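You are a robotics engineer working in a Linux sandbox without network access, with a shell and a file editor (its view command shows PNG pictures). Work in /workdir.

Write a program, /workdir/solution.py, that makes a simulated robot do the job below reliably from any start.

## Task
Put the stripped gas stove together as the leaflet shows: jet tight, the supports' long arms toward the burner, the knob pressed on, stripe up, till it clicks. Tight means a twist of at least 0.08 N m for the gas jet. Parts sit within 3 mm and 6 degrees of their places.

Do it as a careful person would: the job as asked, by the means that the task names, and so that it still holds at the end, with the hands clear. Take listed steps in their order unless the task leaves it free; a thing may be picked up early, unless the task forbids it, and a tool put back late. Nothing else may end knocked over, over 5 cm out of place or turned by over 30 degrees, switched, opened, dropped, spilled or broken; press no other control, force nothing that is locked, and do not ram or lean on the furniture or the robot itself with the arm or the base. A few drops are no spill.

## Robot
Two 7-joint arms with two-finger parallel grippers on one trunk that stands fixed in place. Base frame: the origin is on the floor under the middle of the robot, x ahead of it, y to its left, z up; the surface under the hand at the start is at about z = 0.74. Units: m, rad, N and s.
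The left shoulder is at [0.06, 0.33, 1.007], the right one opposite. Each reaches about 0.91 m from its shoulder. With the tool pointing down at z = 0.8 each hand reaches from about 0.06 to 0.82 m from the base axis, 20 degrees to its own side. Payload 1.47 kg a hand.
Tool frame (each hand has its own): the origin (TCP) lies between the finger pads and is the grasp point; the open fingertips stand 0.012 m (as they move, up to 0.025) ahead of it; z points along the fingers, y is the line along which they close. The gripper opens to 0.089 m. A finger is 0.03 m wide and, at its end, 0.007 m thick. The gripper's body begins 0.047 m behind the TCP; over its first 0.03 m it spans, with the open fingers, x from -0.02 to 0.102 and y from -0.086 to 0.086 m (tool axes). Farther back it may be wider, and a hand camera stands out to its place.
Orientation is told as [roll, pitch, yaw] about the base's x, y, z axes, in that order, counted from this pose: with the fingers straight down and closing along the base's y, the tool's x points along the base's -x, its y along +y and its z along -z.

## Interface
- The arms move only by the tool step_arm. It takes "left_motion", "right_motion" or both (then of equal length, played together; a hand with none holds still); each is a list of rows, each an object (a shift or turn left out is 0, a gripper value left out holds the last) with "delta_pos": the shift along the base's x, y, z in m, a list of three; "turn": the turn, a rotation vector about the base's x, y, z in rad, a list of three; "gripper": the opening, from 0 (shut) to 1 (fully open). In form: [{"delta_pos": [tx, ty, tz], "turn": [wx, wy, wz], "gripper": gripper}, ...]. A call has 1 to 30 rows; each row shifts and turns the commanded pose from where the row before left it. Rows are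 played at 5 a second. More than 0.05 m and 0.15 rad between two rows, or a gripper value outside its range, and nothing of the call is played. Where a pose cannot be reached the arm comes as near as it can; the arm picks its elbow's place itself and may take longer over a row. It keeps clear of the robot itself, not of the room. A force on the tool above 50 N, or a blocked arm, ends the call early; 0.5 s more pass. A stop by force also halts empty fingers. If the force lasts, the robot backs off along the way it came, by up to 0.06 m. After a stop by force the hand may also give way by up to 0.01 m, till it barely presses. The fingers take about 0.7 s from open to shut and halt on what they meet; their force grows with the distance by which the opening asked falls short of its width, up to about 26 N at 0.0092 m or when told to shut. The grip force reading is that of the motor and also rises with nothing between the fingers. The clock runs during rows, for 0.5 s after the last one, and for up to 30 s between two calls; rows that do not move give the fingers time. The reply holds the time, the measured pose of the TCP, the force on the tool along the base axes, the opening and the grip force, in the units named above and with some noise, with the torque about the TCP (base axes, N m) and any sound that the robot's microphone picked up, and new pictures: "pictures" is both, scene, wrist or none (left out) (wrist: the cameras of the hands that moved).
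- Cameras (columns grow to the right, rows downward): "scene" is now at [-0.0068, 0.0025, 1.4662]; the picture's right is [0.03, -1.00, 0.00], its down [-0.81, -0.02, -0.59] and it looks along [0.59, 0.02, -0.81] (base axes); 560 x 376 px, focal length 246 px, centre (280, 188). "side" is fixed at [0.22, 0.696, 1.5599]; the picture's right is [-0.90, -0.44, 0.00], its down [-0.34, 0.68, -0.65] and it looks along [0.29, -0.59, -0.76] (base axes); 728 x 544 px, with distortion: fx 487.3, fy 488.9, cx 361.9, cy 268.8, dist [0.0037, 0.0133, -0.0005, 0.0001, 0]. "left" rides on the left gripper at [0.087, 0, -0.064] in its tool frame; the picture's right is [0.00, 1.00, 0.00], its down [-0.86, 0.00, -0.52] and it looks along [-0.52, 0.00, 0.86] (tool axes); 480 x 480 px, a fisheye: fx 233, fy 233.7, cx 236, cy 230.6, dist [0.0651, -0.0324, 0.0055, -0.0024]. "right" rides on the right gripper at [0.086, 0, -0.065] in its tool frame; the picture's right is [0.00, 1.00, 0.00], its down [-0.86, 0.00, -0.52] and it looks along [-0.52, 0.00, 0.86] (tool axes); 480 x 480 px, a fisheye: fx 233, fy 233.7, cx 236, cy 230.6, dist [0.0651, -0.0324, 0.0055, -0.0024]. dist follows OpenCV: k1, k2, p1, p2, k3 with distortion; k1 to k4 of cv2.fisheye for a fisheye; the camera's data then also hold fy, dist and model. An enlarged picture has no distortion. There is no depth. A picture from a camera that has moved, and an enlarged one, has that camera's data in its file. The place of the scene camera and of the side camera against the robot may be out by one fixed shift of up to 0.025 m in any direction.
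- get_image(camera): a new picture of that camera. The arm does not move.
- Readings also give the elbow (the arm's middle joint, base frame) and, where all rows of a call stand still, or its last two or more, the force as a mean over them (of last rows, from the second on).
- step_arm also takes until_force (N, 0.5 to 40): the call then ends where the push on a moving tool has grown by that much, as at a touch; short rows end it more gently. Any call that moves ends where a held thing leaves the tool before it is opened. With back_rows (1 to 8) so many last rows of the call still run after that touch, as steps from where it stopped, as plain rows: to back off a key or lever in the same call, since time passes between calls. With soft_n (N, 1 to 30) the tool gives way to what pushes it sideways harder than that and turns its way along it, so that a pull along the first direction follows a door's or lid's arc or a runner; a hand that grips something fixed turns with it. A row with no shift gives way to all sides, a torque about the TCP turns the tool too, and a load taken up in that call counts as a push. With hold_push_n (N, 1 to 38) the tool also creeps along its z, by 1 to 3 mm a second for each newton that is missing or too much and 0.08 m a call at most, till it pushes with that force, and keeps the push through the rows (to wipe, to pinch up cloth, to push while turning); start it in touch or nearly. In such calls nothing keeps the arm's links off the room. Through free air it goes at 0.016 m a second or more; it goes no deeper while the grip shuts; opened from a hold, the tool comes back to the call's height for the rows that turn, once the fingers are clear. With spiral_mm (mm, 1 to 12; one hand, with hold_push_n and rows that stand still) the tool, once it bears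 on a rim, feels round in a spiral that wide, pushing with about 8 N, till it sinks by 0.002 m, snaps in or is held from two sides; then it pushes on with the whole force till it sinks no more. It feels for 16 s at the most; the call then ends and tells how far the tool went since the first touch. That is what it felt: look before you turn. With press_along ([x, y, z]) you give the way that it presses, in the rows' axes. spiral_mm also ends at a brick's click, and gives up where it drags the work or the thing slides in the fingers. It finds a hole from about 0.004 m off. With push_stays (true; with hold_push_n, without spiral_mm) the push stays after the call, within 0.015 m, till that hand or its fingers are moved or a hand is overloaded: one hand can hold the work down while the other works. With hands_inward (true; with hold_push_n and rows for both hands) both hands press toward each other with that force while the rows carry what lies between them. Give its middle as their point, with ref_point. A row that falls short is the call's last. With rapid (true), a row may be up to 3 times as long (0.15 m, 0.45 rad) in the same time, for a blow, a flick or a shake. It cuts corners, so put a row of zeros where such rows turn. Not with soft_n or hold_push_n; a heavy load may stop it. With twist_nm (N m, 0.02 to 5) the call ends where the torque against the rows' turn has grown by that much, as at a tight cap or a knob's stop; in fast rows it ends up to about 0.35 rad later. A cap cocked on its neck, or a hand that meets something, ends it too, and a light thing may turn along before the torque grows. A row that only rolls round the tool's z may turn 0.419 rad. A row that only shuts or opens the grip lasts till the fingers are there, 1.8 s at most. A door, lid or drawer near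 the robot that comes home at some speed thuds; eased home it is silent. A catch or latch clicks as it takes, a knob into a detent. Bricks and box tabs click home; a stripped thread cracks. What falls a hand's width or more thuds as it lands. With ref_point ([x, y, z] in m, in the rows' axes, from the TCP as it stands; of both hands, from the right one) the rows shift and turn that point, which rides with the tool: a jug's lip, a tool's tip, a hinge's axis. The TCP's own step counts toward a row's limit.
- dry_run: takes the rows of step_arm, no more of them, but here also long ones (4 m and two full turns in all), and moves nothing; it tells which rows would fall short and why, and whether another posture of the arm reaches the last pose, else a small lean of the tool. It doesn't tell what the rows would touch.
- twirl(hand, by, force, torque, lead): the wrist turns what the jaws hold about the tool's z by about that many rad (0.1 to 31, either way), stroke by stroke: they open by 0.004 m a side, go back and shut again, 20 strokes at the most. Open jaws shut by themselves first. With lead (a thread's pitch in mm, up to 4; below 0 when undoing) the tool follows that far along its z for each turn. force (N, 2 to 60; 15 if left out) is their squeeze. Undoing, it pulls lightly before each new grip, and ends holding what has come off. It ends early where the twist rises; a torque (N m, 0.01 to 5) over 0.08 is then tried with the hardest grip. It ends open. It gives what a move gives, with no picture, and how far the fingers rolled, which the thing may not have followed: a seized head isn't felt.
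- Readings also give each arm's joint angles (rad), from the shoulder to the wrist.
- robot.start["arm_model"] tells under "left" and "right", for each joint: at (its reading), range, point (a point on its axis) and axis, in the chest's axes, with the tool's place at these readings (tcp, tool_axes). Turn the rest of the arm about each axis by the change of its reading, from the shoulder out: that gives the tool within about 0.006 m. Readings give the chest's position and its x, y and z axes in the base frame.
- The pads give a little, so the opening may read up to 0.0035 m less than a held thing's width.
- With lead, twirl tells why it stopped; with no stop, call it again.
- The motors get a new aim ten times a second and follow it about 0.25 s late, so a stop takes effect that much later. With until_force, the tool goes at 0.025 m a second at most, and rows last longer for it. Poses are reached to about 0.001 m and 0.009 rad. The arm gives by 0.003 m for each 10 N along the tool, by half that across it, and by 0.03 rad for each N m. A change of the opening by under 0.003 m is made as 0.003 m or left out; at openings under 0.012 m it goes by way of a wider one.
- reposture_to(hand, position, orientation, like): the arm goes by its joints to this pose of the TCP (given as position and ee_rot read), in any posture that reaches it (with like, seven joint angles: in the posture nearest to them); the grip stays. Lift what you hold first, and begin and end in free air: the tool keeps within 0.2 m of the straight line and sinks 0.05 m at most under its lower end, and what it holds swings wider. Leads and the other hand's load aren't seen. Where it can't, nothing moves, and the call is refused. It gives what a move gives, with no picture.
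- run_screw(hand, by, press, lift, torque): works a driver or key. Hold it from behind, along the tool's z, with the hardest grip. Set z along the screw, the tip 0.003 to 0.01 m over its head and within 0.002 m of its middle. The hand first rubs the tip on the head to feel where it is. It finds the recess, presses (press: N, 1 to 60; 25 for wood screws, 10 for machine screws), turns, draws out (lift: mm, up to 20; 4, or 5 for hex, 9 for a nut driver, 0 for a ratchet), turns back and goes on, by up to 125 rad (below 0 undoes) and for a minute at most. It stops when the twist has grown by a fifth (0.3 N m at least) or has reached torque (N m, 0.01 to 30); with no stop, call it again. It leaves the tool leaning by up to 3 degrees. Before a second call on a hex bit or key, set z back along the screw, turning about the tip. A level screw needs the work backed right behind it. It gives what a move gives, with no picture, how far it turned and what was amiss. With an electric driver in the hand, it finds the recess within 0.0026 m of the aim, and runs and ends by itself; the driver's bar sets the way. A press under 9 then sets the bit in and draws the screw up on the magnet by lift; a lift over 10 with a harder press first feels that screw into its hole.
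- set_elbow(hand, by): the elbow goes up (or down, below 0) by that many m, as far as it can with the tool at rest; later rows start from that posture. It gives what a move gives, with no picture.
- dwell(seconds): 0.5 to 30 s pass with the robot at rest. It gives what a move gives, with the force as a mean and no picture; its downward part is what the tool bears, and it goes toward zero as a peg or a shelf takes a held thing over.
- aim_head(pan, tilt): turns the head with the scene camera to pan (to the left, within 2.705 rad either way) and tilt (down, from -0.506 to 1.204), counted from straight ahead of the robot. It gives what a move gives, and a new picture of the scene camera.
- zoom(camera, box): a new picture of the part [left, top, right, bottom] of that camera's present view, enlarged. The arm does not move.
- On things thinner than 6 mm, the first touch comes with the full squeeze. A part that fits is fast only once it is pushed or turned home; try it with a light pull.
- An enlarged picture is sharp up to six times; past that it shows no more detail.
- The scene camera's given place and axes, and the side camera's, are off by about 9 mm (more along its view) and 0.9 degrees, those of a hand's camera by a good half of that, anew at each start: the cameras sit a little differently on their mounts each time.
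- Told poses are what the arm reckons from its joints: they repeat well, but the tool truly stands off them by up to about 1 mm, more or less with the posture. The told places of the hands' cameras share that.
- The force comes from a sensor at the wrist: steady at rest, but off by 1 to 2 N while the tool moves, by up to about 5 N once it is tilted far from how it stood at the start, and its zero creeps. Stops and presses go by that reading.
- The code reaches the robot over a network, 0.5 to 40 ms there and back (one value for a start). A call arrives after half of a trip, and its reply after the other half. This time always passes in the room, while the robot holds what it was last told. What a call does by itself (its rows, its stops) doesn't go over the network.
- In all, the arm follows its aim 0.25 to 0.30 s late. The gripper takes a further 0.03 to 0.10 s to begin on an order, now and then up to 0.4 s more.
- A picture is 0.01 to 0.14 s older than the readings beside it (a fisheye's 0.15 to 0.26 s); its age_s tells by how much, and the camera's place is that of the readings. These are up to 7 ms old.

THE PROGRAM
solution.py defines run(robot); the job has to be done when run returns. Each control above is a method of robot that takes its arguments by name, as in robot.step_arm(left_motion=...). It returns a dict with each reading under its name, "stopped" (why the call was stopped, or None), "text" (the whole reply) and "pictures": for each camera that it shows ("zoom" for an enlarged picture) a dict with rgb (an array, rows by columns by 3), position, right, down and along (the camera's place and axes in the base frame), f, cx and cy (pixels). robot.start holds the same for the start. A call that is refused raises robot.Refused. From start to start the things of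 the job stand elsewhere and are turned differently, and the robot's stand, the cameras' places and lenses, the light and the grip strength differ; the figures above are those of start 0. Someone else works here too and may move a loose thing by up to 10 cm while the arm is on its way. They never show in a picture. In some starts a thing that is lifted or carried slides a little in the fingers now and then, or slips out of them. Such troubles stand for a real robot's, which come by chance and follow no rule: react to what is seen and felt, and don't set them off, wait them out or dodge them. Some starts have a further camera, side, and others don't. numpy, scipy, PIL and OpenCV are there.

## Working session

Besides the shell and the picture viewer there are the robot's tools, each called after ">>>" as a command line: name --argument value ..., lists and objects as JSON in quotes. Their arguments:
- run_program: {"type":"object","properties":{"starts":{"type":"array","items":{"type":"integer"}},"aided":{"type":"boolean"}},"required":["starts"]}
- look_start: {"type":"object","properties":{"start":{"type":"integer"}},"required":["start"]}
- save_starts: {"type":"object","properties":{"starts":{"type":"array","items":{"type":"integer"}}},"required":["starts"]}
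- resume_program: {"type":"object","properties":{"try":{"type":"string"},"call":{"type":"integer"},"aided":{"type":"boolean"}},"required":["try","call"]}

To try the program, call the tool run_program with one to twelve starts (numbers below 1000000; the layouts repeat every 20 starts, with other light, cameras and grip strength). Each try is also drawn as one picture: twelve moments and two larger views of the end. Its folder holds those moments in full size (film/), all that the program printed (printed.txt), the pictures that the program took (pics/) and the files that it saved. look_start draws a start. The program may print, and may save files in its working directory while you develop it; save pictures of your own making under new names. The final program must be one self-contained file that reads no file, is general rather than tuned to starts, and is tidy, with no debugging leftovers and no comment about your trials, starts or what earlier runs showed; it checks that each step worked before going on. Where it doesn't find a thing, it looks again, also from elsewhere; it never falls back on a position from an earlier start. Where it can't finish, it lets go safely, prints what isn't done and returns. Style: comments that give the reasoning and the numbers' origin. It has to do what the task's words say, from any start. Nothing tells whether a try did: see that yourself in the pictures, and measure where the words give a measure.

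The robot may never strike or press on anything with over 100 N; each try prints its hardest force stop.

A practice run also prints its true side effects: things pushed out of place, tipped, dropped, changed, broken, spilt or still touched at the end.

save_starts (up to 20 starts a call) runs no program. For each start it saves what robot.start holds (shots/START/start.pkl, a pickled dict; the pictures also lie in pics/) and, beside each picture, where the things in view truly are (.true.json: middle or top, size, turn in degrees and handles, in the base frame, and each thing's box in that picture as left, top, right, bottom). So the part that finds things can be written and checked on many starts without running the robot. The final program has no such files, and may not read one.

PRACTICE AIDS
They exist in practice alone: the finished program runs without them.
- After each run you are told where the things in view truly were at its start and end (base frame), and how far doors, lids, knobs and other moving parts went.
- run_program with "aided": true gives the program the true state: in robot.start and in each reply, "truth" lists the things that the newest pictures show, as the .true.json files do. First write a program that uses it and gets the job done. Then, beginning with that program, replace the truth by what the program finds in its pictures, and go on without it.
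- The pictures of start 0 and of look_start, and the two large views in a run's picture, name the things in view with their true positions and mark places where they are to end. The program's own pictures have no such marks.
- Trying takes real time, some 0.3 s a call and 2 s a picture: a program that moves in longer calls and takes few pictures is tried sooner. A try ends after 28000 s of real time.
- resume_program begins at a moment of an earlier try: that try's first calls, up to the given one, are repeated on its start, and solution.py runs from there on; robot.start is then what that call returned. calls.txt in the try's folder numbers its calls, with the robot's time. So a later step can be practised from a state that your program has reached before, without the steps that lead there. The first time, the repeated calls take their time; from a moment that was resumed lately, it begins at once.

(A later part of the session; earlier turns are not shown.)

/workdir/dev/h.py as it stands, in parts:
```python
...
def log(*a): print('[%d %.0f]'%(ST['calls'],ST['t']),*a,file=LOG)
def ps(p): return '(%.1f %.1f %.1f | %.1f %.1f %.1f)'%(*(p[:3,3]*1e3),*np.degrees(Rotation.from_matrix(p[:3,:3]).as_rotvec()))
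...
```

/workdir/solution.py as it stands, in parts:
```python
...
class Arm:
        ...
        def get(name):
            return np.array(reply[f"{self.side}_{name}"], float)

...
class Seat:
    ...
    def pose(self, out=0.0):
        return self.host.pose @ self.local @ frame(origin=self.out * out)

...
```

```bash
cd /workdir; cat src/e_hands.py
```

```text
# ---------------------------------------------------------------------------
# Ways to hold the parts.
# ---------------------------------------------------------------------------

class Hold:
    """A way to take an upright part from above. In mm, in the part's frame: its width between
    the fingers, the point between their tips, the play on each side of it as they come down,
    and the floor under them. Yaws and the greatest lean are in degrees."""

    def __init__(self, width, tips, play=6, floor=-99, yaws=range(0, 360, 15), lean=30, cost=0, axes=np.eye(4)):
        self.width, self.opening = width * MM, min(OPEN, (width + 2 * play) * MM)
        self.tips, self.floor, self.cost, self.axes = np.array(tips) * MM, floor * MM, cost, axes
        self.yaws = np.radians(yaws)
        self.tilts = np.radians([t for t in (0, 10, -10, 20, -20, 30, -30) if abs(t) <= lean])

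    def grasp(self, yaw, tilt):
        """The tool's pose in the part's frame. A tilt lowers one corner of the 31 mm wide fingers."""
        lift = max(0, self.floor + 15.5 * MM * abs(math.sin(tilt)) - self.tips[2])
        return self.axes @ flat(*self.tips + Z * lift, yaw) @ turn(Y * tilt) @ DOWN @ shift(z=-tip_lead(self.width))


class Pinch(Hold):
    """A way to pick up a part that has fallen over: from whichever side is now uppermost.
    It may also go for a point that lies short by so many mm of the one given: a disc's edge."""

    def __init__(self, width, tips, short=0, **options):
        super().__init__(width, tips, play=4, **options)
        self.short = short * MM

    def grasps(self, pose, floor):
        """With the part at that pose: costs and grasps that reach up to 12 mm past the point, as the floor allows."""
        asides = np.linspace(-1, 1, 7 if len(self.yaws) == 2 else 3)  # a round part has choice enough
        for yaw, tilt, aside in itertools.product(self.yaws, np.arange(24) * math.tau / 24, asides):
            grasp = self.grasp(yaw, tilt) @ shift(12 * MM * aside, 0, -self.short)
            x, y, z, height = (pose @ grasp @ shift(z=tip_lead(self.width)))[2]
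            if z < -0.75:
                corner = height - 15.5 * MM * abs(x) - (self.opening / 2 + 7.7 * MM) * abs(y)
                depth = min(12 * MM, (corner - floor - 0.3 * MM) / -z)
                if depth > 0.7 * MM:
                    yield self.cost + 8 * MM / depth + 2 * abs(aside) + 8 * (1 + z), grasp @ shift(z=depth)


# The hand can only lean about the line along which it closes, so long parts have a second
# hold, end to end, for when the arm has to lean the other way to reach them. The jet's
# second hold leaves room for the other hand's fingers.
HOLDS = {
    JET: [Hold(16, (0, 0, 3), lean=0), Hold(16, (0, 0, 9), lean=0, cost=9)],  # upright, to be screwed on
    IGNITER: [Hold(12, (0, 0, 30), play=7)],
    PAN: [Hold(51.2, (0, 0, 4), floor=4, lean=20)],  # by its collar
    CUP: [Hold(56, (0, 0, 38))],
    CROWN: [Hold(58, (0, 0, 6.5), floor=2)],
    CAP: [Hold(59, (0, 0, 6.5), floor=2)],
    SUPPORT: [Hold(3.8, (0, 0, 28), play=7, floor=20, yaws=(0, 180)),
              Hold(77.7, (-7, 0, 38), play=3.5, yaws=(90, 270), cost=6)],
    COVER: [Hold(13.7, (0, 0, 12.5), play=7, floor=12, yaws=(90, 270)),  # by its handle
            Hold(55.6, (0, 0, 12.5), floor=12, yaws=(0, 180), cost=3)],
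    KNOB: [Hold(9.2, (0, -35, -7), play=5, yaws=(90, 270), lean=0)],  # by its bar, 1.5 mm clear of its body
}
PINCHES = {
    JET: [Pinch(16, (0, 0, 3))],
    IGNITER: [Pinch(12, (0, 0, 10))],
    CUP: [Pinch(28, (0, 0, 15)), Pinch(11.2, (0, 45.3, 0), 26, yaws=(0, 180), cost=4, axes=FACE_FRONT)],
    CROWN: [Pinch(58, (0, 0, 11)), Pinch(16, (0, 8, 0), 23, yaws=(0, 180), cost=4, axes=FACE_FRONT)],
    CAP: [Pinch(59, (0, 0, 10))],
    SUPPORT: [Pinch(25.6, (0, 0, 8), yaws=(90, 270)), Pinch(77.7, (-7, 0, 46), yaws=(90, 270), cost=12)]
    + [Pinch(48.6, (x, 24.3, 0), yaws=(0, 180), cost=1 + abs(x) / 5, axes=FACE_FRONT) for x in (0, -10)]
    + [Pinch(3.8, tips, yaws=(0, 180)) for tips in ((0, 0, 6), (-39, 0, 46), (27, 0, 46))],
    COVER: [Pinch(69.8, (0, y, 8), yaws=(90, 270)) for y in (-50, 50)],
    KNOB: [Pinch(39.8, (0, 0, 8), axes=FACE_FRONT), Pinch(9.2, (0, -23, -6), yaws=(90, 270))],
}

# A plan holds a part with a grasp, and turns it by way about its own axis at the seat.
Plan = collections.namedtuple("Plan", "cost arm hold grasp way")


def backed(tool, by=70 * MM):
    """The tool drawn back along its fingers; from 70 mm the camera has the part in the middle of its view."""
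    return tool @ shift(z=-by)


def pokes(spots):
    """Poses in which the lowest edge of the shut fingers touches one of the spots, and what their lean costs."""
    ways = list(itertools.product(spots, np.arange(24) * math.tau / 24, (0, 0.2, -0.2, 0.45, -0.45)))
    poses = [flat(*spot, yaw) @ turn(Y * tilt) @ DOWN @ shift(15.5 * MM * np.sign(tilt), 0, -tip_lead(0))
             for spot, yaw, tilt in ways]
    return np.array(poses), np.array([(tilt / 0.2) ** 2 for _, _, tilt in ways])


class Seat:
    """A part's place: its pose in the frame of a host, and a mark that shows where the host is.
    Along its way out, in mm: it first meets anything at entry and stops by itself at short.
    A part that has slid down in the fingers seems to stop early; up to sure it may be let go."""

    def __init__(self, host, local, entry, sure=15, short=0, out=Z, mark=None):
        self.host, self.local, self.out, self.mark = host, local, out, mark or host
        self.entry, self.sure, self.short = entry * MM, sure * MM, short * MM

    def pose(self, out=0.0):
        return self.host.pose @ self.local @ frame(origin=self.out * out)

    def hover(self):
        return self.pose(self.entry + 22 * MM)

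    def inward(self):
        return -self.pose()[:3, :3] @ self.out

    def missing(self, pose):
        """How far a part at that pose still has to go in."""
        return (self.pose(self.short)[:3, 3] - pose[:3, 3]) @ self.inward()


class Planner(Bench):
    def puts(self, arm, thing, seat):
        """The plans with which this arm reaches the seat."""
        plans, blocks = [], self.blocks(thing)
        for hold in HOLDS[thing.kind]:
            balls, count = hand_balls(hold.opening), len(hold.yaws)
            step = count // (thing.kind.ways or count)
            for tilt in hold.tilts:
                grasps = [hold.grasp(yaw, tilt) for yaw in hold.yaws]
                tools = [stop @ grasp for stop in (seat.pose(), seat.hover()) for grasp in grasps]
                costs = arm.costs(tools + [backed(tool) for tool in tools[:count]], balls, blocks).reshape(3, -1).sum(0)
                for i, grasp in enumerate(grasps):
                    # A part that is the same when turned round may go in whichever way is handiest.
                    k = i % step + step * costs[i % step::step].argmin()
                    way = turn(Z * (hold.yaws[k] - hold.yaws[i]))
                    plans.append(Plan(hold.cost + (tilt / 0.2) ** 2 + costs[k], arm, hold, grasp, way))
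        return [plan for plan in plans if plan.cost < np.inf]

    def pinches(self, arm, thing):
        """The pinches with which the closing fingers meet no other bit of the part first."""
        plans, floor = [], lowest(thing.pose, thing.kind.balls)
        for pinch in PINCHES.get(thing.kind, []):
            balls = hand_balls(pinch.width + 4 * MM)
            for cost, grasp in pinch.grasps(thing.pose, floor):
                if clearance(carried([grasp], balls), thing.kind.blocks).min() > MM:
                    plans.append(Plan(cost, arm, pinch, grasp, None))
        return plans

    def takes(self, plans, thing, pose):
        """Those of the plans that can take the part at that pose, the handiest first."""
        priced = []
        for (arm, hold), group in itertools.groupby(plans, key=lambda plan: (plan.arm, plan.hold)):
            group = list(group)
            tools = [pose @ plan.grasp for plan in group]
            # The last 2 mm are left to the sense of touch.
            stops = [backed(tool, by) for by in (2 * MM, 70 * MM) for tool in tools]
            stops += [moved(tool, Z * 0.05) for tool in tools]
            costs = arm.costs(stops, hand_balls(hold.opening), self.blocks(thing)).reshape(3, -1).sum(0)
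            for plan, tool, cost in zip(group, tools, costs):
                failures = sum(strides(tool, failed) < 4 and gap(tool, failed)[0] < 0.02 for failed in thing.failed)
                priced.append(plan._replace(cost=plan.cost + cost + (0, 15, np.inf)[min(2, failures)]))
        return sorted((plan for plan in priced if plan.cost < np.inf), key=lambda plan: plan.cost)

    def plan(self, thing, pose, seat):
        """The handiest way for one hand to bring the thing from that pose to the seat."""
        plans = self.takes([plan for arm in self.arms.values() for plan in self.puts(arm, thing, seat)], thing, pose)
        return plans[0] if plans else Plan(np.inf, None, None, None, None)

    def way_to(self, seat, things, spare_seats):
        """The thing that is handiest to bring to the seat, and the seats it goes through: where
        no one hold reaches both ends, it is set down in a spare seat and taken anew."""
        options = [(self.plan(thing, thing.pose, seat).cost, thing, [seat]) for thing in things]
        for spare in spare_seats if min(option[0] for option in options) > 8 else ():
            onward = 8 + self.plan(things[0], spare.pose(), seat).cost
            options += [(onward + self.plan(thing, thing.pose, spare).cost, thing, [spare, seat]) for thing in things]
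        return min(options, key=lambda option: option[0])[1:]

    def relay(self, thing, seat):
        """For a part that has fallen over: a plan to pick it up, a pose at which to hold it
        out, and a plan for the other hand to take it there the right way up. None if there is none."""
        pairs = []
        for giver in self.arms.values():
            seconds = self.puts(self.other(giver), thing, seat)
            clouds = [carried([plan.grasp, backed(plan.grasp, 0.03)], hand_balls(plan.hold.opening)).reshape(-1, 4)
                      for plan in seconds]
            found = 0
            for first in self.takes(self.pinches(giver, thing), thing, thing.pose) if seconds else ():
                blocks = hand_blocks(first.grasp, first.hold.opening) + hand_blocks(first.grasp, first.hold.width)
                rooms = [clearance(cloud[None], blocks).min() for cloud in clouds]
                costs = [plan.cost + 30 * MM / room if room > 1.5 * MM else np.inf
                         for plan, room in zip(seconds, rooms)]
                if min(costs) < np.inf:
                    pairs.append((first.cost + min(costs), first, seconds[np.argmin(costs)]))
                    found += 1
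                    if found == 6:
                        break
        best = (np.inf, None)
        for cost, first, second in sorted(pairs, key=lambda pair: pair[0]):
            if cost + 12 < best[0]:
                more, meeting = self.meeting(thing, first, second)
                best = min(best, (cost + more, (first, meeting, second)), key=lambda entry: entry[0])
        return best[1]

    def meeting(self, thing, first, second):
        """The cost and the pose of the best place to pass the part: low, near to where it
        lies, with each hand coming from its own side."""
        left, right = sorted((first, second), key=lambda plan: plan.arm.side)
        across = facing(right.grasp[:3, 2] - left.grasp[:3, 2], thing.kind.shape.middle)
        poses = []
        for yaw, roll, spin in itertools.product((0, -0.6, 0.6), (0, -0.5, 0.5), np.arange(12) * math.tau / 12):
            attitude = turn(Z * yaw) @ turn(X * (roll - math.pi / 2)) @ turn(Z * spin) @ inverse(across)
            if all(z < 0.2 and x > -0.3 for x, _, z, _ in ((attitude @ plan.grasp)[:, 2] for plan in (left, right))):
                poses += [shift(x, y, TABLE + z) @ attitude
                          for x in (0.38, 0.52) for y in (-0.25, -0.12, 0, 0.15, 0.3) for z in (0.07, 0.12, 0.19)]
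        poses = np.array(poses).reshape(-1, 4, 4)
        costs = 30 * (poses[:, 2, 3] - TABLE) + 10 * np.linalg.norm(poses[:, :2, 3] - thing.pose[:2, 3], axis=1)
        for plan, back in itertools.product((first, second), (0, 70 * MM)):
            balls = np.vstack([hand_balls(plan.hold.opening), carried([inverse(plan.grasp)], thing.kind.balls)[0]])
            open_ = costs < np.inf
            if open_.any():
                costs[open_] += plan.arm.costs(poses[open_] @ backed(plan.grasp, back), balls, self.blocks(thing))
        return (costs.min(), poses[costs.argmin()]) if len(poses) else (np.inf, None)


# ---------------------------------------------------------------------------
# Taking a part and setting it in its place.
# ---------------------------------------------------------------------------

# Where to try a part that stops early, in mm. The second try lands on the rim for certain
# and so tells how low the part hangs; the later steps are under the width of the chamfers.
FEEL_AROUND = np.array([(0, 0), (0, 7), (0, 0)] + [point[:2] for point in circle(1.3, 0, 4) + circle(2.6, 0, 8)])


class Hands(Planner):
    def sight(self, arm, mark, tool):
        """Measure where the stove is by that part of it, from about that pose of the tool."""
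        self.travel(arm, self.vantage(arm, tool, mark))
        if not self.measure(arm, mark, 8 * MM):
            raise Lost(f"the {mark.name} has moved")

    def reach_for(self, thing, plan):
        """Bring the open fingers round the part. Where it lies so flat that they need all its
        height, they feel for the floor, and rise again by as much as they will sink in closing."""
        arm, hold, goal = plan.arm, plan.hold, thing.pose @ plan.grasp
        arm.move(backed(goal, 40 * MM))
        if self.other(arm).load or lowest(goal, hand_balls(hold.width)) > lowest(thing.pose, thing.kind.balls) + 2 * MM:
            arm.press(goal, 6, 4 * MM)
        else:
            sink = tip_lead(hold.width) - tip_lead(hold.opening)
            if not arm.press(backed(goal, 5 * MM), 6, 4 * MM):
                arm.press(backed(goal, -sink - 2.5 * MM), 3)
            arm.move(backed(arm.aim, sink))
        arm.settle()
        if (inverse(arm.pose) @ goal)[2, 3] > 2.5 * MM:
            raise Lost(f"the fingers met something on their way to the {thing.name}")

    def take(self, thing, plan):
        """Take the part from where it stands or lies, or from the other hand."""
        arm, hold, grasp, giver = plan.arm, plan.hold, plan.grasp, self.other(plan.arm)
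        thing.failed.append(thing.pose @ grasp)
        arm.grip(hold.opening)
        views = self.stereo(arm, thing, thing.pose, backed(thing.pose @ grasp))
        pose, share = match(thing.kind, thing.pose, views, 12 * MM if giver.load else 8 * MM, thing.standing)
        believed = thing.pose
        if share > FOUND:
            thing.pose = right_way(thing.kind, pose, views, pose)
        if giver.load:
            giver.load.pose = inverse(giver.pose) @ thing.pose
        if share <= FOUND or thing.pose is not pose:
            thing.doubts += [] if thing.standing else [believed]
            raise Lost(f"the {thing.name} isn't as it was")
        self.reach_for(thing, plan)
        if thing.standing:  # someone may have moved it while the hand came down
            views = self.pictures(arm, thing, pose, 4 * MM)
            if refine(thing.kind.shape, pose, views, STANDING)[1] < 0.8 * FOUND:  # the fingers shade some of it
                raise Lost(f"the {thing.name} has moved")
        arm.grip(hold.width - 10 * MM)  # enough for the full squeeze
        arm.rest()
        if not -4 * MM < arm.opening - hold.width < 2 * MM:  # the pads give by up to 3.5 mm
            raise Lost(f"the fingers didn't close on the {thing.name}")
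        # The fingers have centred it and, unless it is round there, squared it up.
        pose = inverse(arm.pose) @ pose
        pose[1, 3] = inverse(grasp)[1, 3]
        if len(hold.yaws) == 2:
            pose = turn(turn_between(pose, inverse(grasp)) * [1, 0, 1]) @ pose
        arm.load = Load(thing, hold, pose, arm.opening, None if giver.load or isinstance(hold, Pinch) else thing.pose)
        if giver.load:
            self.let_go(giver)
        else:
            self.lift(arm)
        thing.pose, thing.fitted, thing.failed = None, False, []

    def lift(self, arm):
        """Raise the part just taken by 30 mm. One that has fallen may lie under
        an overhang, such as a support's arm; it is first drawn out sideways."""
        thing, start, steps = arm.load.thing, arm.aim, []
        if not thing.standing:
            asides = np.array([0 * X] + [point for radius in (12, 24, 40) for point in circle(radius, 2, 12)]) * MM
            path = [(0, 0), (0.5, 0)] + [(1, up) for up in np.arange(0, 0.07, 5 * MM)]
            balls, blocks = arm.balls(), self.blocks(thing)
            rooms = np.array([clearance(carried([moved(start, s * aside + Z * up) for aside in asides], balls), blocks)
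                              for s, up in path])
            pinched = np.maximum(0, np.minimum(2 * MM, rooms[0] - MM) - rooms).sum((0, 2))
            aside = asides[(pinched + np.linalg.norm(asides, axis=1) / 20).argmin()]
            steps = [(aside, 8, 2 * MM)] if aside.any() else []
        for by, force, step in steps + [(Z * 30 * MM, 15, 4 * MM)]:  # the heaviest part weighs under 5 N
            if arm.press(moved(arm.aim, by), force, step):
                self.let_go(arm)
                raise Lost(f"the {thing.name} is caught")

    def pass_over(self, thing, first, meeting, second):
        self.take(thing, first)
        self.travel(first.arm, meeting @ first.grasp)
        thing.pose, thing.standing = first.arm.pose @ first.arm.load.pose, False
        self.take(thing, second)

    def free(self, thing):
        """Pick a part up in whatever way it can be taken, or else drag it."""
        plans = self.takes([plan for arm in self.arms.values() for plan in self.pinches(arm, thing)], thing, thing.pose)
        if plans:
            self.take(thing, plans[0])
        else:
            self.drag(thing)

    def drag(self, thing):
        """Where no fingers fit round a part, their tips press on it lightly and draw it
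        30 mm toward more room, and rather toward the robot than away."""
        balls, blocks = thing.kind.balls, self.blocks(thing)
        ways = np.array(circle(30 * MM, 0, 12))
        rooms = np.array([clearance(carried([moved(thing.pose, s * way + Z * 4 * MM) for way in ways], balls), blocks)
                          for s in np.linspace(0, 1, 11)])
        blocked = np.maximum.accumulate(rooms < np.minimum(2 * MM, rooms[0] - MM)).any(2)
        way = ways[(blocked.sum(0) / 3 + ((1 - rooms[-1] / 0.05) ** 2).sum(1) + ways[:, 0] / 0.3).argmin()]
        spots = thing.middle() + grid(thing.kind.shape.radius / 4, thing.kind.shape.radius / 4)
        points = apply(thing.pose, balls[:, :3])
        nearest = [points[np.linalg.norm((points - spot)[:, :2], axis=1).argsort()[:12]] for spot in spots]
        poses, leans = pokes([near[near[:, 2].argmax()] for near in nearest])
        leans += [15 * sum(gap(pose, failed)[0] < 0.02 for failed in thing.failed) for pose in poses]
        costs = {arm: leans + sum(arm.costs([moved(pose, by) for pose in poses], hand_balls(0), blocks)
                                  for by in (Z * MM, Z * MM + way / 2, Z * 0.05)) for arm in self.arms.values()}
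        arm = min(costs, key=lambda arm: costs[arm].min())
        if costs[arm].min() == np.inf:
            raise Lost(f"no hand gets at the {thing.name}")
        pose = poses[costs[arm].argmin()]
        thing.failed.append(pose)
        arm.grip(0)
        self.travel(arm, moved(pose, Z * 20 * MM))
        if arm.press(moved(pose, -Z * 12 * MM), 2):
            arm.move(moved(arm.aim, -Z * 1.5 * MM))  # some 3 N more
            arm.press(moved(arm.aim, way), 7, 2 * MM)  # the stove would slide at 11 N
        arm.move(moved(arm.aim, Z * 50 * MM))

    def see_load(self, arm):
        """Correct how low the held part hangs, from a picture of it."""
        shape, pose = arm.load.thing.kind.shape, arm.pose @ arm.load.pose
        views = [arm.look(apply(pose, shape.middle), shape.radius + 12 * MM, arm.cover(arm.pose))]
        slid = search(shape, [pose], views, 14 * MM, 1.5 * MM, [Z])
        slid, share = refine(shape, slid, views, [0.2 * MM, 0.2 * MM, 3 * MM, 0.01, 0.01, 0.002])
        if share > FOUND and gap(slid, pose)[0] > MM:
            arm.load.pose = inverse(arm.pose) @ slid

    def put(self, arm, seat, way):
        """Bring the held part into its seat. Where it stops early, feel for the way in."""
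        self.travel(arm, seat.hover() @ way @ inverse(arm.load.pose))
        across = np.array([X, np.cross(seat.out, X)]) * MM
        arm.load.out, highest = -seat.inward(), 0.0
        for offset in FEEL_AROUND:
            if not seat.out[2]:  # on a level way in, a part that has slid down would miss
                self.see_load(arm)
            tool = frame(origin=offset @ across) @ way @ inverse(arm.load.pose)
            arm.move(seat.hover() @ tool)
            arm.settle()
            for force in (4, 7):  # the firmer push lets a chamfer lead it in
                if not arm.press(seat.pose(-5 * MM) @ tool, force):
                    raise Lost(f"the {arm.load.thing.name} met no seat")
                missing = seat.missing(arm.pose @ arm.load.pose)
                if missing < 2.2 * MM:
                    return
            if missing < max(seat.sure, highest - 0.6 * (seat.entry - seat.short)):
                return
            highest = max(highest, missing)
            arm.move(seat.hover() @ tool)
        raise Lost(f"the {arm.load.thing.name} doesn't go in")

    def let_go(self, arm):
        opening = arm.load.hold.opening
        arm.unload()
        arm.grip(opening)
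        arm.move(backed(arm.aim))
        arm.settle()

    def set_down(self, arm):
        """Put the held part back where it stood, or else in the open; leave it where it is if it is fast."""
        load, balls, blocks = arm.load, arm.balls(), self.around(arm)
        if not arm.press(moved(arm.aim, load.out * 30 * MM), 8, 2 * MM):
            height = TABLE + arm.pose[2, 3] - lowest(arm.pose, balls)
            spots = [frame(arm.aim[:3, :3], (x, y, height))  # over the part of the bench that both hands reach
                     for x in np.arange(0.45, 0.7, 0.03) for y in np.arange(-0.3, 0.5, 0.03)]
            room = clearance(carried(spots, balls), self.blocks()[len(self.fixtures):]).min(1)
            costs = list(40 - room / (2.5 * MM) + [10 * gap(spot, arm.aim)[0] for spot in spots])
            if load.home is not None:
                spots, costs = spots + [load.home @ inverse(load.pose)], costs + [0]
            spots = [moved(spot, Z * 30 * MM) for spot in spots]
            self.travel(arm, spots[(costs + arm.costs(spots, balls, blocks)).argmin()])
            arm.press(moved(arm.aim, -Z * 45 * MM), 4)
        self.let_go(arm)

    def check(self, arm, thing, seat, way):
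        """See that the part sits at its place, within the 3 mm and 6 degrees allowed less what the camera may err."""
        def sits():
            place = seat.pose() @ way
            angle = angle_between(pose[:3, 2], Z) if thing.kind.ways == 0 else gap(pose, place)[1]
            return share > FOUND and gap(pose @ middle, place @ middle)[0] < 2.2 * MM and angle < 0.08

        middle = frame(origin=thing.kind.shape.middle)
        views = self.stereo(arm, thing, thing.pose, arm.aim)
        level, _ = match(thing.kind, seat.pose() @ way, views, 4 * MM, guises=thing.kind.guises)
        pose, share = refine(thing.kind.shape, level, views, [5 * MM, 5 * MM, 2 * MM, 0.03, 0.03, 0.1])
        if not sits():
            self.sight(arm, seat.mark, arm.aim)  # the stove may have been nudged along with it
        if not sits() or right_way(thing.kind, pose, views, pose) is not pose:
            raise Lost(f"the {thing.name} doesn't sit in its place")
        thing.pose, thing.fitted, thing.standing = level, True, True
```

```bash
cd /workdir; cat src/f_job.py; cat dev/h2.py dev/h.py dev/j2.py
```

```text
# ---------------------------------------------------------------------------
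# The job, in the leaflet's order.
# ---------------------------------------------------------------------------

class Job(Hands):
    def __init__(self, robot):
        super().__init__(robot)
        self.robot = robot
        # Big things first: their bulk then keeps smaller ones from being seen in them.
        self.stove = self.add("stove", STOVE)
        self.add("leaflet", LEAFLET)
        self.pan, self.cover = self.add("drip pan", PAN), self.add("cover", COVER)
        self.rack, self.knob = self.add("rack", RACK), self.add("knob", KNOB)
        self.crown, self.cup, self.cap = self.add("crown", CROWN), self.add("cup", CUP), self.add("cap", CAP)
        self.igniter, self.jet = self.add("igniter", IGNITER), self.add("jet", JET)
        self.supports = []  # those that aren't in their slots yet
        self.placings = {}  # for each part that has been put in, how that was done
        self.suspects = []  # the parts that a mishap may have knocked out of their places again

    def steps(self):
        """The seats' places and depths are measured on the stove and the parts, like their shapes."""
        stove = self.stove
        return [
            ("finding the parts", self.look_around),
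            # The jet rests on the thread's start about 4 mm up, and the knob on its catch 1.5 mm out.
            ("jet", lambda: self.bring(self.jet, Seat(stove, shift(z=30 * MM), 9, sure=0, short=3.8), self.screw)),
            ("igniter", lambda: self.bring(self.igniter, Seat(stove, shift(41 * MM, 0, 22 * MM), 19))),
            ("drip pan", lambda: self.bring(self.pan, Seat(stove, shift(z=53 * MM), 34))),
            ("cup", lambda: self.bring(self.cup, Seat(self.pan, shift(z=-23 * MM), 39))),
            ("crown", lambda: self.bring(self.crown, Seat(self.cup, shift(z=44.5 * MM), 7))),
            ("cap", lambda: self.bring(self.cap, Seat(self.crown, shift(z=10 * MM), 6))),
            ("supports", self.fit_supports),
            ("cover", lambda: self.bring(self.cover, Seat(stove, shift(153.2 * MM, 0, 70 * MM), 8, mark=self.pan))),
            ("knob", lambda: self.bring(self.knob, Seat(stove, shift(146.8 * MM, -133.5 * MM, 41.3 * MM), 10, sure=0,
                                                        short=1.5, out=-Y, mark=self.cover), self.click)),
            ("the last look", self.inspect)]

    def look_around(self):
        self.wake()
        self.survey()
        for thing in (self.stove, self.rack):
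            if thing.pose is None:
                raise Stuck(f"the {thing.name} isn't to be found")
        self.stove.fitted = True
        arm = self.stand_over(self.rack.pose[0, 3] - 0.15, self.rack.pose[1, 3])
        for slot in RACK_SLOTS:  # which way round each support stands in it
            support, pose = Thing("support", SUPPORT), self.rack.pose @ slot
            pose, share = match(SUPPORT, pose, self.pictures(arm, support, pose, 15 * MM), 15 * MM, guises=2)
            support.pose = pose if share > FOUND else None
            self.supports.append(support)
        self.things += self.supports
        for thing in self.things:
            if thing.pose is None and thing.kind is not LEAFLET:
                self.find(thing)

    def see_stove(self):
        """Look whether the stove still stands where it did, and else where it has been pushed."""
        top = self.pan if self.pan.fitted else self.stove
        arm = self.stand_over(top.pose[0, 3] - 0.1, top.pose[1, 3])
        if not (self.measure(arm, top, 8 * MM) or self.measure(arm, top, 0.11)):
            print("The stove isn't to be made out; something may be lying on it.")

    def recover(self, thing):
        """Empty the hands, and see where the stove and the part are now."""
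        self.suspects = [part for part in self.placings if part.kind in (CAP, SUPPORT, COVER) and part is not thing]
        for _ in range(3):
            try:
                self.clear_hands()
                self.see_stove()
                return self.find(thing)
            except Lost as trouble:
                print(f"Meanwhile {trouble}.")
        raise Stuck("the hands don't get clear")

    def attempt(self, thing, seat, finish=None):
        """Bring the part to its seat and see that it sits there; else look where it is now."""
        try:
            plan = self.plan(thing, thing.pose, seat)
            relay = self.relay(thing, seat) if plan.cost > (1000 if thing.standing else 30) else None
            if not (plan.arm or relay):
                self.free(thing)  # if taken, it is then set down in the open
                raise Lost(f"no hand can bring the {thing.name} from there to its place")
            _, arm, _, grasp, way = relay[-1] if relay else plan
            # With the hand turned as it will be at the seat, the camera's small errors there
            # and at the part cancel; and the part needn't be carried about for a look.
            self.sight(arm, seat.mark, seat.hover() @ way @ grasp)
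            if relay:
                self.pass_over(thing, *relay)
            else:
                self.take(thing, plan)
            self.put(arm, seat, way)
            if finish:
                finish(arm, seat)  # this tries the part by touch
            self.let_go(arm)
            if not finish:
                self.check(arm, thing, seat, way)
            thing.fitted, self.placings[thing] = True, (arm, seat, way, grasp)
            return True
        except Lost as trouble:
            print(f"Looking again: {trouble}.")
            self.recover(thing)
            return False

    def bring(self, thing, seat, finish=None):
        if not any(self.attempt(thing, seat, finish) for _ in range(12)):
            raise Stuck(f"the {thing.name} got lost again and again")

    def fit_supports(self):
        """The slot farthest from the rack comes first, while the nearer ones are free as stepping
        stones. A support that has fallen comes before those that it may lie against."""
        seats = sorted((Seat(self.pan, slot, 13, sure=9) for slot in SLOTS),
                       key=lambda seat: gap(seat.pose(), self.rack.pose)[0])
        for _ in range(30):
            fallen = [support for support in self.supports if not support.standing]
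            support, stops = self.way_to(seats[-1], fallen or self.supports, seats[:-1])
            if all(self.attempt(support, stop) for stop in stops):
                self.supports.remove(support)
                seats.pop()
            if not seats:
                return
        raise Stuck(f"{len(seats)} of them are missing")

    def inspect(self):
        """After a mishap, check anew the parts that lie loose on top; what is under them can't have moved alone."""
        for thing in self.suspects:
            arm, seat, way, grasp = self.placings[thing]
            try:
                viewpoint = backed(seat.pose() @ way @ grasp)
                self.sight(arm, self.pan, viewpoint)
                self.travel(arm, viewpoint)
                self.check(arm, thing, seat, way)
            except Lost as trouble:
                print(f"Looking again: {trouble}.")
                self.recover(thing)
                self.bring(thing, seat)

    def screw(self, arm, seat):
        """Run the jet down its thread (some 4 turns of 1 mm) and tighten it."""
        hold = arm.load.hold
        arm.load.width = 0.0  # the fingers open between strokes
        arm.grip(hold.opening)
        # 0.13 N m is well over the 0.08 asked for, and about what the pads hold before they slip.
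        for torque in [0.13] * 6 + [0.1] * 2:
            # The strokes wander by a millimetre or two, so the open fingers are set back on the stud's axis.
            centred = seat.pose(2 * MM) @ HOLDS[JET][0].grasp(0, 0)
            arm.move(centred @ turn(-Z * wrap(yaw_of(arm.pose) - yaw_of(centred))))
            reply = self.robot.twirl(hand=arm.side, by=8, force=20, torque=torque, lead=1.0)
            arm.aim = None  # it is wherever the strokes have ended
            if "torque asked for" in arm.read(reply)["text"]:
                return
        self.let_go(arm)
        raise Lost("the jet doesn't come tight")

    def steady(self, arm):
        """Press the stove down through its cover, in line with the knob: by itself it slides at about 11 N."""
        spots = [self.cover.pose[:3, 3] + self.stove.pose[:3, :3] @ (0, y * MM, 14 * MM) for y in (70, 100)]
        poses, leans = pokes(spots)
        costs = leans + arm.costs(poses, hand_balls(0), self.around(arm))
        if costs.min() == np.inf:
            raise Stuck("no hand reaches the stove to steady it")
        arm.grip(0)
        self.travel(arm, poses[costs.argmin()])
        if not arm.press(moved(arm.aim, -Z * 12 * MM), 4):
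            raise Lost("the cover wasn't felt")
        any(arm.lean(-30 * Z) < 4 for _ in range(8))

    def click(self, arm, seat):
        """Push the knob straight on till it clicks (at about 17 N), then try it with a light pull."""
        helper = self.other(arm)
        self.steady(helper)
        arm.heard.clear()
        for push in (10, 14, 18, 22, 25, 28, 30, 30, 30):
            arm.lean(push * seat.inward())
            if arm.heard:
                break
        clicked, home = bool(arm.heard), arm.pose
        any(arm.lean(-4 * seat.inward()) < 2 or gap(arm.pose, home)[0] > 3 * MM for _ in range(8))
        fast = gap(arm.pose, home)[0] < 3 * MM
        any(arm.lean(np.zeros(3)) < 2 for _ in range(4))
        helper.read(arm.reply)
        any(helper.lean(np.zeros(3)) < 4 for _ in range(6))
        helper.move(backed(helper.aim))
        if not (clicked and fast):
            raise Lost("the knob didn't click home")

    def clear_hands(self):
        """Draw the hands back from the work, an empty one first, and set down what they hold."""
        for arm in sorted(self.arms.values(), key=lambda arm: arm.load is not None):
            try:
                arm.rest()
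                if arm.load:
                    self.set_down(arm)
            except Lost as trouble:
                if arm.load:
                    raise
                print(f"On the way back {trouble}.")
            if arm.room(arm.joints[None], arm.balls(), self.around(arm)).min() < 30 * MM:
                arm.grip(min(OPEN, arm.opening + 12 * MM))
                arm.move(backed(arm.aim))

    def leave(self):
        self.clear_hands()
        for arm in self.arms.values():
            self.park(arm)


def run(robot):
    job = Job(robot)
    steps = job.steps()
    try:
        while steps:
            steps[0][1]()
            steps.pop(0)
        print("The stove is together.")
    except Exception as trouble:  # whatever it was, the hands are still to let go safely
        print(f"Stopped: {trouble}. Not done: {', '.join(name for name, _ in steps)}.")
    try:
        job.leave()
    except (Stuck, robot.Refused) as trouble:
        print(f"The hands aren't parked: {trouble}.")
# ---- dev: wraps the real job
_run=run
# ---- dev harness: logs, overlays
import pickle,json,time,traceback
np.set_printoptions(suppress=True,linewidth=220,precision=2)
LOG=open('log.txt','w',buffering=1); CNT=[0]; ST={'t':0,'truth':[],'calls':0}
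def log(*a): print('[%d %.0f]'%(ST['calls'],ST['t']),*a,file=LOG)
def ps(p): return '(%.1f %.1f %.1f | %.1f %.1f %.1f)'%(*(p[:3,3]*1e3),*np.degrees(Rotation.from_matrix(p[:3,:3]).as_rotvec()))
def kname(shape): return [k for k,v in globals().items() if isinstance(v,Kind) and v.shape is shape][0] if shape is not FINGERS else 'FINGERS'
class Spy:
    def __init__(s,r): s.r=r; s.start=r.start; s.Refused=r.Refused
    def __getattr__(s,n):
        f=getattr(s.r,n)
        def g(**k):
            r=f(**k); ST['calls']+=1; ST['t']=r.get('time',ST['t'])
            if r.get('truth'): ST['truth']=r['truth']
            if n in('zoom','get_image'): return r
            known=[l for l in r['text'].split('\n') if l and not l.startswith(('left','right','time','chest','head'))]
            if r['stopped'] or known or n in('twirl','reposture_to'): log(n,{a:b for a,b in k.items() if a in('until_force','hold_push_n','by','spiral_mm','hand')},'|',' / '.join(known)[:400])
            return r
        return g
_refine=refine
def refine(shape,pose,views,spread,*a,**k):
    p,sh=_refine(shape,pose,views,spread,*a,**k); n=kname(shape)
    if QUIET[0]: return p,sh
    if n=='FINGERS': log('mount share %.2f'%sh); return p,sh
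    CNT[0]+=1; tag='%03d_%s'%(CNT[0],n)
    tr=[t for t in ST['truth'] if TN.get(t['name'])==n]; ts=''
    if tr:
        t=min(tr,key=lambda t:np.linalg.norm(np.array(t['centre'])-p[:3,3])); ts='T %s y%s t%s z%s'%(t['centre'],t['yaw'],t['tilt'],t['foot_top_z'][0])
    log(' fit',tag,'%.2f'%sh,ps(p),'d',(p[:3,3]-pose[:3,3])*1e3,ts)
    for i,v in enumerate(views):
        im=v.rgb[...,::-1].copy(); e=placed(p,shape.outline(p,v.eye)); e=e[v.shows(e[:,:3])] if len(e) else e
        for q in v.project(e[:,:3]): cv2.circle(im,tuple(int(round(x*16)) for x in q),14,(0,255,0),-1,cv2.LINE_AA,4)
        cv2.imwrite('o_%s_%d.jpg'%(tag,i),im,[1,90])
    pickle.dump((n,pose,p,spread,a,k,[(cv2.imencode('.png',v.rgb)[1],v.camera,v.focal,v.centre+0.5,[(b.pose,b.half,b.corner) for b in v.cover],np.packbits(v.valid)) for v in views],tr),open('f_%s.pkl'%tag,'wb'))
    return p,sh
TN={'stripped gas stove':'STOVE','gas jet':'JET','spark igniter':'IGNITER','drip pan':'PAN','burner cup':'CUP','burner crown':'CROWN','burner cap':'CAP','pan support':'SUPPORT','support rack':'RACK','canister bay cover':'COVER','gas knob':'KNOB','leaflet':'LEAFLET'}
def spy(cls,name,after=None):
    f=getattr(cls,name)
    def g(self,*a,**k):
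        r=f(self,*a,**k); after(self,r,*a,**k); return r
    setattr(cls,name,g)
spy(Hands,'see_load',lambda s,r,a:log('  load',ps(a.load.pose)))
spy(Arm,'press',lambda a,r,g,*x,**k:log('  press',r,x,'short',(a.pose[:3,3]-g[:3,3])*1e3,'F',a.force))
spy(Arm,'grip',lambda a,r,o:log('  grip %.1f -> %.1f'%(o*1e3,a.opening*1e3),'F',a.force))
spy(Bench,'go',lambda s,r,a,g,**k:log('travel',a.side,a.pose[:3,3]*1e3,'q',a.joints,'err %.1f'%(gap(a.pose,g)[0]*1e3)))
def packviews(views): return [(cv2.imencode('.png',v.rgb)[1],v.camera,v.focal,v.centre+0.5,[(b.pose,b.half,b.corner) for b in v.cover],np.packbits(v.valid)) for v in views]
_recognise=globals().get('recognise')
QUIET=[False]
def recognise(thing,views,blocks,*a):
    n=kname(thing.kind.shape); CNT[0]+=1; tag='%03d_%s'%(CNT[0],n); t0=time.time()
    tr=[t for t in ST['truth'] if TN.get(t['name'])==n]
    pickle.dump((n,thing.pose,thing.pose,[(b.pose,b.half,b.corner) for b in blocks],a,{},packviews(views),tr),open('x_%s.pkl'%tag,'wb'))
    if _recognise is None: return 0,None
    QUIET[0]=True; sc,p=_recognise(thing,views,blocks,*a); QUIET[0]=False
    log(' examine',tag,'%.2f'%sc,p is not None and ps(p),'%.0fs'%(time.time()-t0),[(t['centre'],t['tilt']) for t in tr])
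    return sc,p
def run(robot):
    robot=Spy(robot)
    try: job(robot)
    except Exception: log(traceback.format_exc()); print(traceback.format_exc()[-300:])

_match=match
def match(kind,pose,views,slack,standing=True,guises=1):
    if standing or not views: return _match(kind,pose,views,slack,standing,guises)
    QUIET[0]=True; p,sh=_match(kind,pose,views,slack,standing,guises); QUIET[0]=False
    log(' lying match %.2f'%sh,ps(p),'from',ps(pose)); refine(kind.shape,p,views,LYING)
    return p,sh

_rw=right_way
def right_way(kind,pose,views,before):
    q=QUIET[0]; QUIET[0]=True; p=_rw(kind,pose,views,before); QUIET[0]=q
    if p is not pose: log(' TWIN',kname(kind.shape))
    return p
def alltruth(robot,B):
    T={}
    for cam in('scene','left','right'):
        for t in robot.get_image(camera=cam).get('truth') or []: T[t['name'],tuple(t['centre'])]=t
    return list(T.values())
def tshort(t): return '%s%s y%s t%s z%s'%(t['name'],t['centre'],t['yaw'],t['tilt'],t['foot_top_z'])
_clear=Job.clear_hands
def clear(self):
    import sys
    e=sys.exc_info()[1]
    if e is not None: log('!!! TROUBLE',repr(e),[(a.side,a.pose[:3,3]*1e3,a.opening) for a in self.arms.values()])
    _clear(self)
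    if e is not None:
        for t in alltruth(self.robot,self):
            if t['name'] in TN or 'board' in t['name'] or 'rest' in t['name']: log('     now',tshort(t))
Job.clear_hands=clear
_att=Job.attempt
def att(self,thing,seat,finish=None):
    log('=====',thing.name)
    pickle.dump((ST['calls'],[(t.name,t.pose,t.score,t.fitted,t in self.supports,t.standing) for t in self.things],{s:a.mount for s,a in self.arms.items()}),open('state_%03d.pkl'%ST['calls'],'wb'))
    r=_att(self,thing,seat,finish)
    if r: log('  result',thing.name,ps(inverse(seat.pose())@thing.pose))
    return r
Job.attempt=att
spy(Hands,'put',lambda s,r,a,seat,way:log('  seated',a.load.thing.name,ps(inverse(seat.pose())@a.pose@a.load.pose)))
spy(Arm,'lean',lambda a,r,p:log('  lean',a.side,p,a.pose[:3,3]*1e3,'F',a.force-a.zero))
spy(Bench,'vantage',lambda s,r,a,g,t:log('  vantage',t.name,None if r is None else (r[:3,3]-g[:3,3])*1e3))
spy(Job,'look_around',lambda s,r:log('scores',{t.name:round(float(t.score),2) for t in s.things}))
spy(Job,'find',lambda s,r,t:log('found',t.name,t.pose is not None and ps(t.pose),t.score))
spy(Planner,'relay',lambda s,r,t,z:log('  relay',None if r is None else (r[0].arm.side,r[0].hold.width*1e3,round(r[0].cost,1),ps(r[0].grasp),'meet',ps(r[1]),r[2].hold.width*1e3,round(r[2].cost,1))))
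def job(robot):
    pickle.dump(robot.start,open('start.pkl','wb'))
    _run(robot)
    for t in alltruth(robot,None):
        if t['name'] in TN: log('END',tshort(t))
_steps0=Job.steps
def _traced(f):
    def g():
        try: f()
        except Exception: log(traceback.format_exc()); raise
    return g
Job.steps=lambda self:[(n,_traced(f)) for n,f in _steps0(self)]
```

```bash
cd /workdir; export OMP_NUM_THREADS=1; cp -r src src_v6; cp solution.py sol_v6_clean.py; cat dev/mk.sh; sed -n '/^class Chain/,/^class [A-BD-Z]/p' src/a_geom.py | head -90
cat > dev/rep.py <<'EOF'

_rep=Arm.reposture
def rep(self,goal,like):
    log('  reposture from',self.side,self.pose[:3,3]*1e3,self.joints,'to',ps(goal),np.array(like))
    return _rep(self,goal,like)
Arm.reposture=rep
_read=Arm.read
def read(self,reply):
    if reply.get('stopped'):
        log('  STOPPED',self.side,reply['stopped'],'at',reply[self.side+'_position'],'F',reply[self.side+'_wrist_force'],'stack',[f.name for f in traceback.extract_stack()][-9:-1])
    return _read(self,reply)
Arm.read=read
EOF
dev/mkdev.sh dev/rep.py; wc -l solution.py
```

```text
#!/bin/bash
cd /workdir; cat src/a_geom.py src/b_vision.py src/b1_colour.py src/b2_parts.py src/b3_fallen.py src/c_arm.py src/d_bench.py src/e_hands.py "$@" > solution.py
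python3 -c "import ast;ast.parse(open('/workdir/solution.py').read())"; python3 -m pyflakes solution.py 2>/dev/null | head
class Chain:
    def __init__(self, start, side):
        model = start["arm_model"][side]
        chest = frame(np.transpose(start["chest axes"]), start["chest position"])
        self.rest = np.array(model["at"])
        self.low, self.high = np.transpose(model["range"])
        self.axes = unit(np.array(model["axis"]) @ chest[:3, :3].T)
        self.points = apply(chest, model["point"])
        self.tool = chest @ frame(np.transpose(model["tool_axes"]), model["tcp"])
        self.shoulder = self.points[0]

    def forward(self, q):
        """Tool poses, joint axes and joint points for n postures."""
        link = np.tile(np.eye(4), (len(q), 1, 1))
        axes, points = [], []
        for axis, point, angle in zip(self.axes, self.points, (q - self.rest).T):
            axes.append(link[:, :3, :3] @ axis)
            points.append(link[:, :3, :3] @ point + link[:, :3, 3])
            step = np.tile(np.eye(4), (len(q), 1, 1))
            step[:, :3, :3] = Rotation.from_rotvec(angle[:, None] * axis).as_matrix()
            step[:, :3, 3] = point - step[:, :3, :3] @ point
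            link = link @ step
        return link @ self.tool, np.stack(axes, 1), np.stack(points, 1)

    def solve(self, poses):
        """Elbow-up postures for these tool poses, and whether each is in comfortable reach."""
        poses = np.asarray(poses)
        aim = poses[:, :3, 3] - 0.2 * poses[:, :3, 2] - self.shoulder
        q = np.tile([0, 0.3, 0, 1.8, 0, 1.5, 0], (len(poses), 1)).astype(float)
        q[:, 0] = np.arctan2(aim[:, 1], aim[:, 0]) * self.axes[0, 2]
        for step in range(30):  # damped least squares, in which a radian of the tool's turn counts as 0.3 m
            tool, axes, points = self.forward(q)
            spin = Rotation.from_matrix(poses[:, :3, :3] @ tool[:, :3, :3].transpose(0, 2, 1))
            if step == 0:
                # Start the last joint on the side of its 350 degree range that the pose needs.
                quat = spin.as_quat()
                q[:, 6] = wrap(2 * np.arctan2((quat[:, :3] * axes[:, 6]).sum(1), quat[:, 3]))
                continue
            error = np.hstack([poses[:, :3, 3] - tool[:, :3, 3], 0.3 * spin.as_rotvec()])
            jacobian = np.concatenate([np.cross(axes, tool[:, None, :3, 3] - points), 0.3 * axes], 2)
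            # The spare freedom keeps the elbow up (joint 3 at zero), and swings it
            # aside only where the last joint would come near its stop.
            over = q[:, 6] - np.clip(q[:, 6], -2.68, 2.68)
            weight = np.full(q.shape, 0.02)
            weight[:, 2], weight[:, 6] = 0.05, 0.02 + 1.0 * (over != 0)
            wish = np.zeros_like(q)
            wish[:, 2], wish[:, 6] = -0.03 * q[:, 2], -over
            normal = jacobian @ jacobian.transpose(0, 2, 1) + 0.01 * weight[:, None] * np.eye(7)
            pull = (jacobian @ error[..., None])[..., 0] + 0.01 * wish * (step < 24)
            change = np.linalg.solve(normal, pull[..., None])[..., 0]
            q += change / np.maximum(1, np.abs(change).max(1, keepdims=True) / 0.4)
        # The robot solves for its own posture, so ours must leave some way to each stop and to a straight elbow.
        margin = [0.25, 0.25, 0.25, 0.08, 0.25, 0.25, 0.25]
        inside = ((q > self.low + margin) & (q < self.high - margin)).all(1)
        return q, inside & (np.linalg.norm(error, axis=1) < MM) & (q[:, 3] > 0.7)


# ---------------------------------------------------------------------------
# Room for the hand: things are blocks, the hand and forearm a cloud of balls.
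# ---------------------------------------------------------------------------

class Block:
2190 solution.py
```

>>> run_program --starts '[315,307,308]' --aided true

```text
start 315: the program ran to its end; ended at 1058 s after 717 calls; force stops 0; side effects: none; picture: runs/035_start315/film.png
truly, at the start (base frame, m): stripped gas stove middle [0.431, 0.19, 0.779], turned -90.0 degrees; spark igniter middle [0.285, 0.447, 0.78], turned -87.0 degrees; drip pan middle [0.472, 0.508, 0.754], turned -172.0 degrees; burner cup middle [0.351, -0.326, 0.766], turned -20.0 degrees; burner crown middle [0.277, 0.582, 0.756], turned -87.0 degrees; burner cap middle [0.265, -0.203, 0.748], turned 81.0 degrees; canister bay cover middle [0.5, -0.036, 0.753], turned -87.0 degrees; pan support middle [0.506, -0.181, 0.775], turned -93.0 degrees; pan support middle [0.545, -0.183, 0.775], turned -93.0 degrees; pan support middle [0.585, -0.186, 0.775], turned -93.0 degrees; pan support middle [0.625, -0.188, 0.775], turned -93.0 degrees; gas jet middle [0.282, 0.497, 0.757], turned -87.0 degrees; gas knob middle [0.351, -0.183, 0.768], turned -79.0 degrees; knob rest middle [0.356, -0.182, 0.746], turned -79.0 degrees; support rack middle [0.565, -0.191, 0.751], turned -93.0 degrees; heat cover middle [0.492, -0.45, 0.751], turned -90.0 degrees
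truly, at the end (base frame, m): stripped gas stove middle [0.431, 0.19, 0.779], turned -90.0 degrees; spark igniter middle [0.437, 0.169, 0.794], turned -118.0 degrees; drip pan middle [0.437, 0.211, 0.807], turned -90.0 degrees; burner cup middle [0.437, 0.21, 0.795], turned 39.0 degrees; burner crown middle [0.437, 0.211, 0.823], turned -146.0 degrees; burner cap middle [0.437, 0.21, 0.833], turned 131.0 degrees; canister bay cover middle [0.436, 0.058, 0.823], turned -90.0 degrees; pan support middle [0.378, 0.27, 0.823], turned 135.0 degrees; pan support middle [0.495, 0.27, 0.823], turned 45.0 degrees; pan support middle [0.378, 0.152, 0.823], turned -135.0 degrees; pan support middle [0.497, 0.152, 0.823], turned -45.0 degrees; gas jet middle [0.437, 0.211, 0.779], turned -105.0 degrees; gas knob middle [0.288, 0.064, 0.781], turned -90.0 degrees; burner parts board middle [0.281, 0.522, 0.753], turned -87.0 degrees; upper baking plate middle [0.32, -0.607, 0.766], turned -90.0 degrees; heat cover middle [0.492, -0.45, 0.751], turned -90.0 degrees
Looking again: the drip pan slipped from the fingers.
The stove is together.

start 307: the program ran to its end; ended at 1186 s after 801 calls; force stops 1, the hardest at 50 N; side effects: none; picture: runs/035_start307/film.png
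truly, at the start (base frame, m): stripped gas stove middle [0.481, 0.19, 0.779], turned -90.0 degrees; spark igniter middle [0.334, 0.415, 0.78], turned -90.0 degrees; drip pan middle [0.527, 0.496, 0.754], turned -88.0 degrees; burner cup middle [0.354, -0.287, 0.766], turned 6.0 degrees; burner crown middle [0.334, 0.55, 0.756], turned -90.0 degrees; burner cap middle [0.454, -0.229, 0.748], turned -163.0 degrees; canister bay cover middle [0.699, -0.061, 0.753], turned -90.0 degrees; pan support middle [0.533, -0.192, 0.775], turned -86.0 degrees; pan support middle [0.573, -0.189, 0.775], turned -86.0 degrees; pan support middle [0.613, -0.186, 0.775], turned -86.0 degrees; pan support middle [0.653, -0.183, 0.775], turned -86.0 degrees; gas jet middle [0.334, 0.465, 0.757], turned -90.0 degrees; gas knob middle [0.347, -0.158, 0.768], turned -108.0 degrees; knob rest middle [0.352, -0.16, 0.746], turned -108.0 degrees; support rack middle [0.594, -0.195, 0.751], turned -86.0 degrees; heat cover middle [0.542, -0.45, 0.751], turned -90.0 degrees
truly, at the end (base frame, m): stripped gas stove middle [0.478, 0.19, 0.779], turned -90.0 degrees; spark igniter middle [0.485, 0.17, 0.794], turned -126.0 degrees; drip pan middle [0.485, 0.211, 0.807], turned -90.0 degrees; burner cup middle [0.485, 0.211, 0.795], turned -76.0 degrees; burner crown middle [0.485, 0.212, 0.823], turned -159.0 degrees; burner cap middle [0.484, 0.212, 0.833], turned -127.0 degrees; canister bay cover middle [0.483, 0.059, 0.823], turned -90.0 degrees; pan support middle [0.426, 0.271, 0.823], turned 135.0 degrees; pan support middle [0.545, 0.271, 0.823], turned 45.0 degrees; pan support middle [0.426, 0.152, 0.823], turned -135.0 degrees; pan support middle [0.545, 0.152, 0.823], turned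 -45.0 degrees; gas jet middle [0.485, 0.211, 0.779], turned -102.0 degrees; gas knob middle [0.336, 0.064, 0.781], turned -90.0 degrees; burner parts board middle [0.334, 0.49, 0.753], turned -90.0 degrees; upper baking plate middle [0.37, -0.607, 0.766], turned -90.0 degrees; heat cover middle [0.547, -0.445, 0.751], turned -81.0 degrees
Looking again: the cup has moved.
Looking again: the cup slipped from the fingers.
Looking again: the fingers met something on their way to the cup.
The stove is together.

start 308: the program ran to its end; ended at 987 s after 689 calls; force stops 0; side effects: none; picture: runs/035_start308/film.png
truly, at the start (base frame, m): stripped gas stove middle [0.481, 0.14, 0.779], turned -90.0 degrees; spark igniter middle [0.333, 0.395, 0.78], turned -88.0 degrees; drip pan middle [0.551, 0.458, 0.754], turned -86.0 degrees; burner cup middle [0.497, -0.333, 0.766], turned -23.0 degrees; burner crown middle [0.329, 0.53, 0.756], turned -88.0 degrees; burner cap middle [0.378, -0.311, 0.748], turned 163.0 degrees; canister bay cover middle [0.521, -0.107, 0.753], turned -90.0 degrees; pan support middle [0.524, -0.204, 0.775], turned -99.0 degrees; pan support middle [0.564, -0.21, 0.775], turned -99.0 degrees; pan support middle [0.603, -0.217, 0.775], turned -99.0 degrees; pan support middle [0.643, -0.223, 0.775], turned -99.0 degrees; gas jet middle [0.331, 0.445, 0.757], turned -88.0 degrees; gas knob middle [0.309, -0.116, 0.768], turned -86.0 degrees; knob rest middle [0.314, -0.116, 0.746], turned -86.0 degrees; support rack middle [0.583, -0.22, 0.751], turned -99.0 degrees; leaflet middle [0.787, 0.172, 0.873], turned -90.0 degrees
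truly, at the end (base frame, m): stripped gas stove middle [0.48, 0.14, 0.779], turned -90.0 degrees; spark igniter middle [0.486, 0.12, 0.794], turned -119.0 degrees; drip pan middle [0.486, 0.161, 0.807], turned -90.0 degrees; burner cup middle [0.486, 0.161, 0.795], turned 21.0 degrees; burner crown middle [0.486, 0.16, 0.823], turned -135.0 degrees; burner cap middle [0.487, 0.159, 0.833], turned -152.0 degrees; canister bay cover middle [0.485, 0.009, 0.823], turned -90.0 degrees; pan support middle [0.427, 0.22, 0.823], turned 135.0 degrees; pan support middle [0.427, 0.102, 0.823], turned -135.0 degrees; pan support middle [0.546, 0.102, 0.823], turned -45.0 degrees; pan support middle [0.546, 0.22, 0.823], turned 45.0 degrees; gas jet middle [0.486, 0.161, 0.779], turned -102.0 degrees; gas knob middle [0.337, 0.014, 0.781], turned -90.0 degrees; burner parts board middle [0.33, 0.47, 0.753], turned -88.0 degrees; upper baking plate middle [0.37, -0.657, 0.766], turned -90.0 degrees; heat cover middle [0.542, -0.5, 0.751], turned -90.0 degrees
Looking again: the drip pan isn't as it was.
The stove is together.
```

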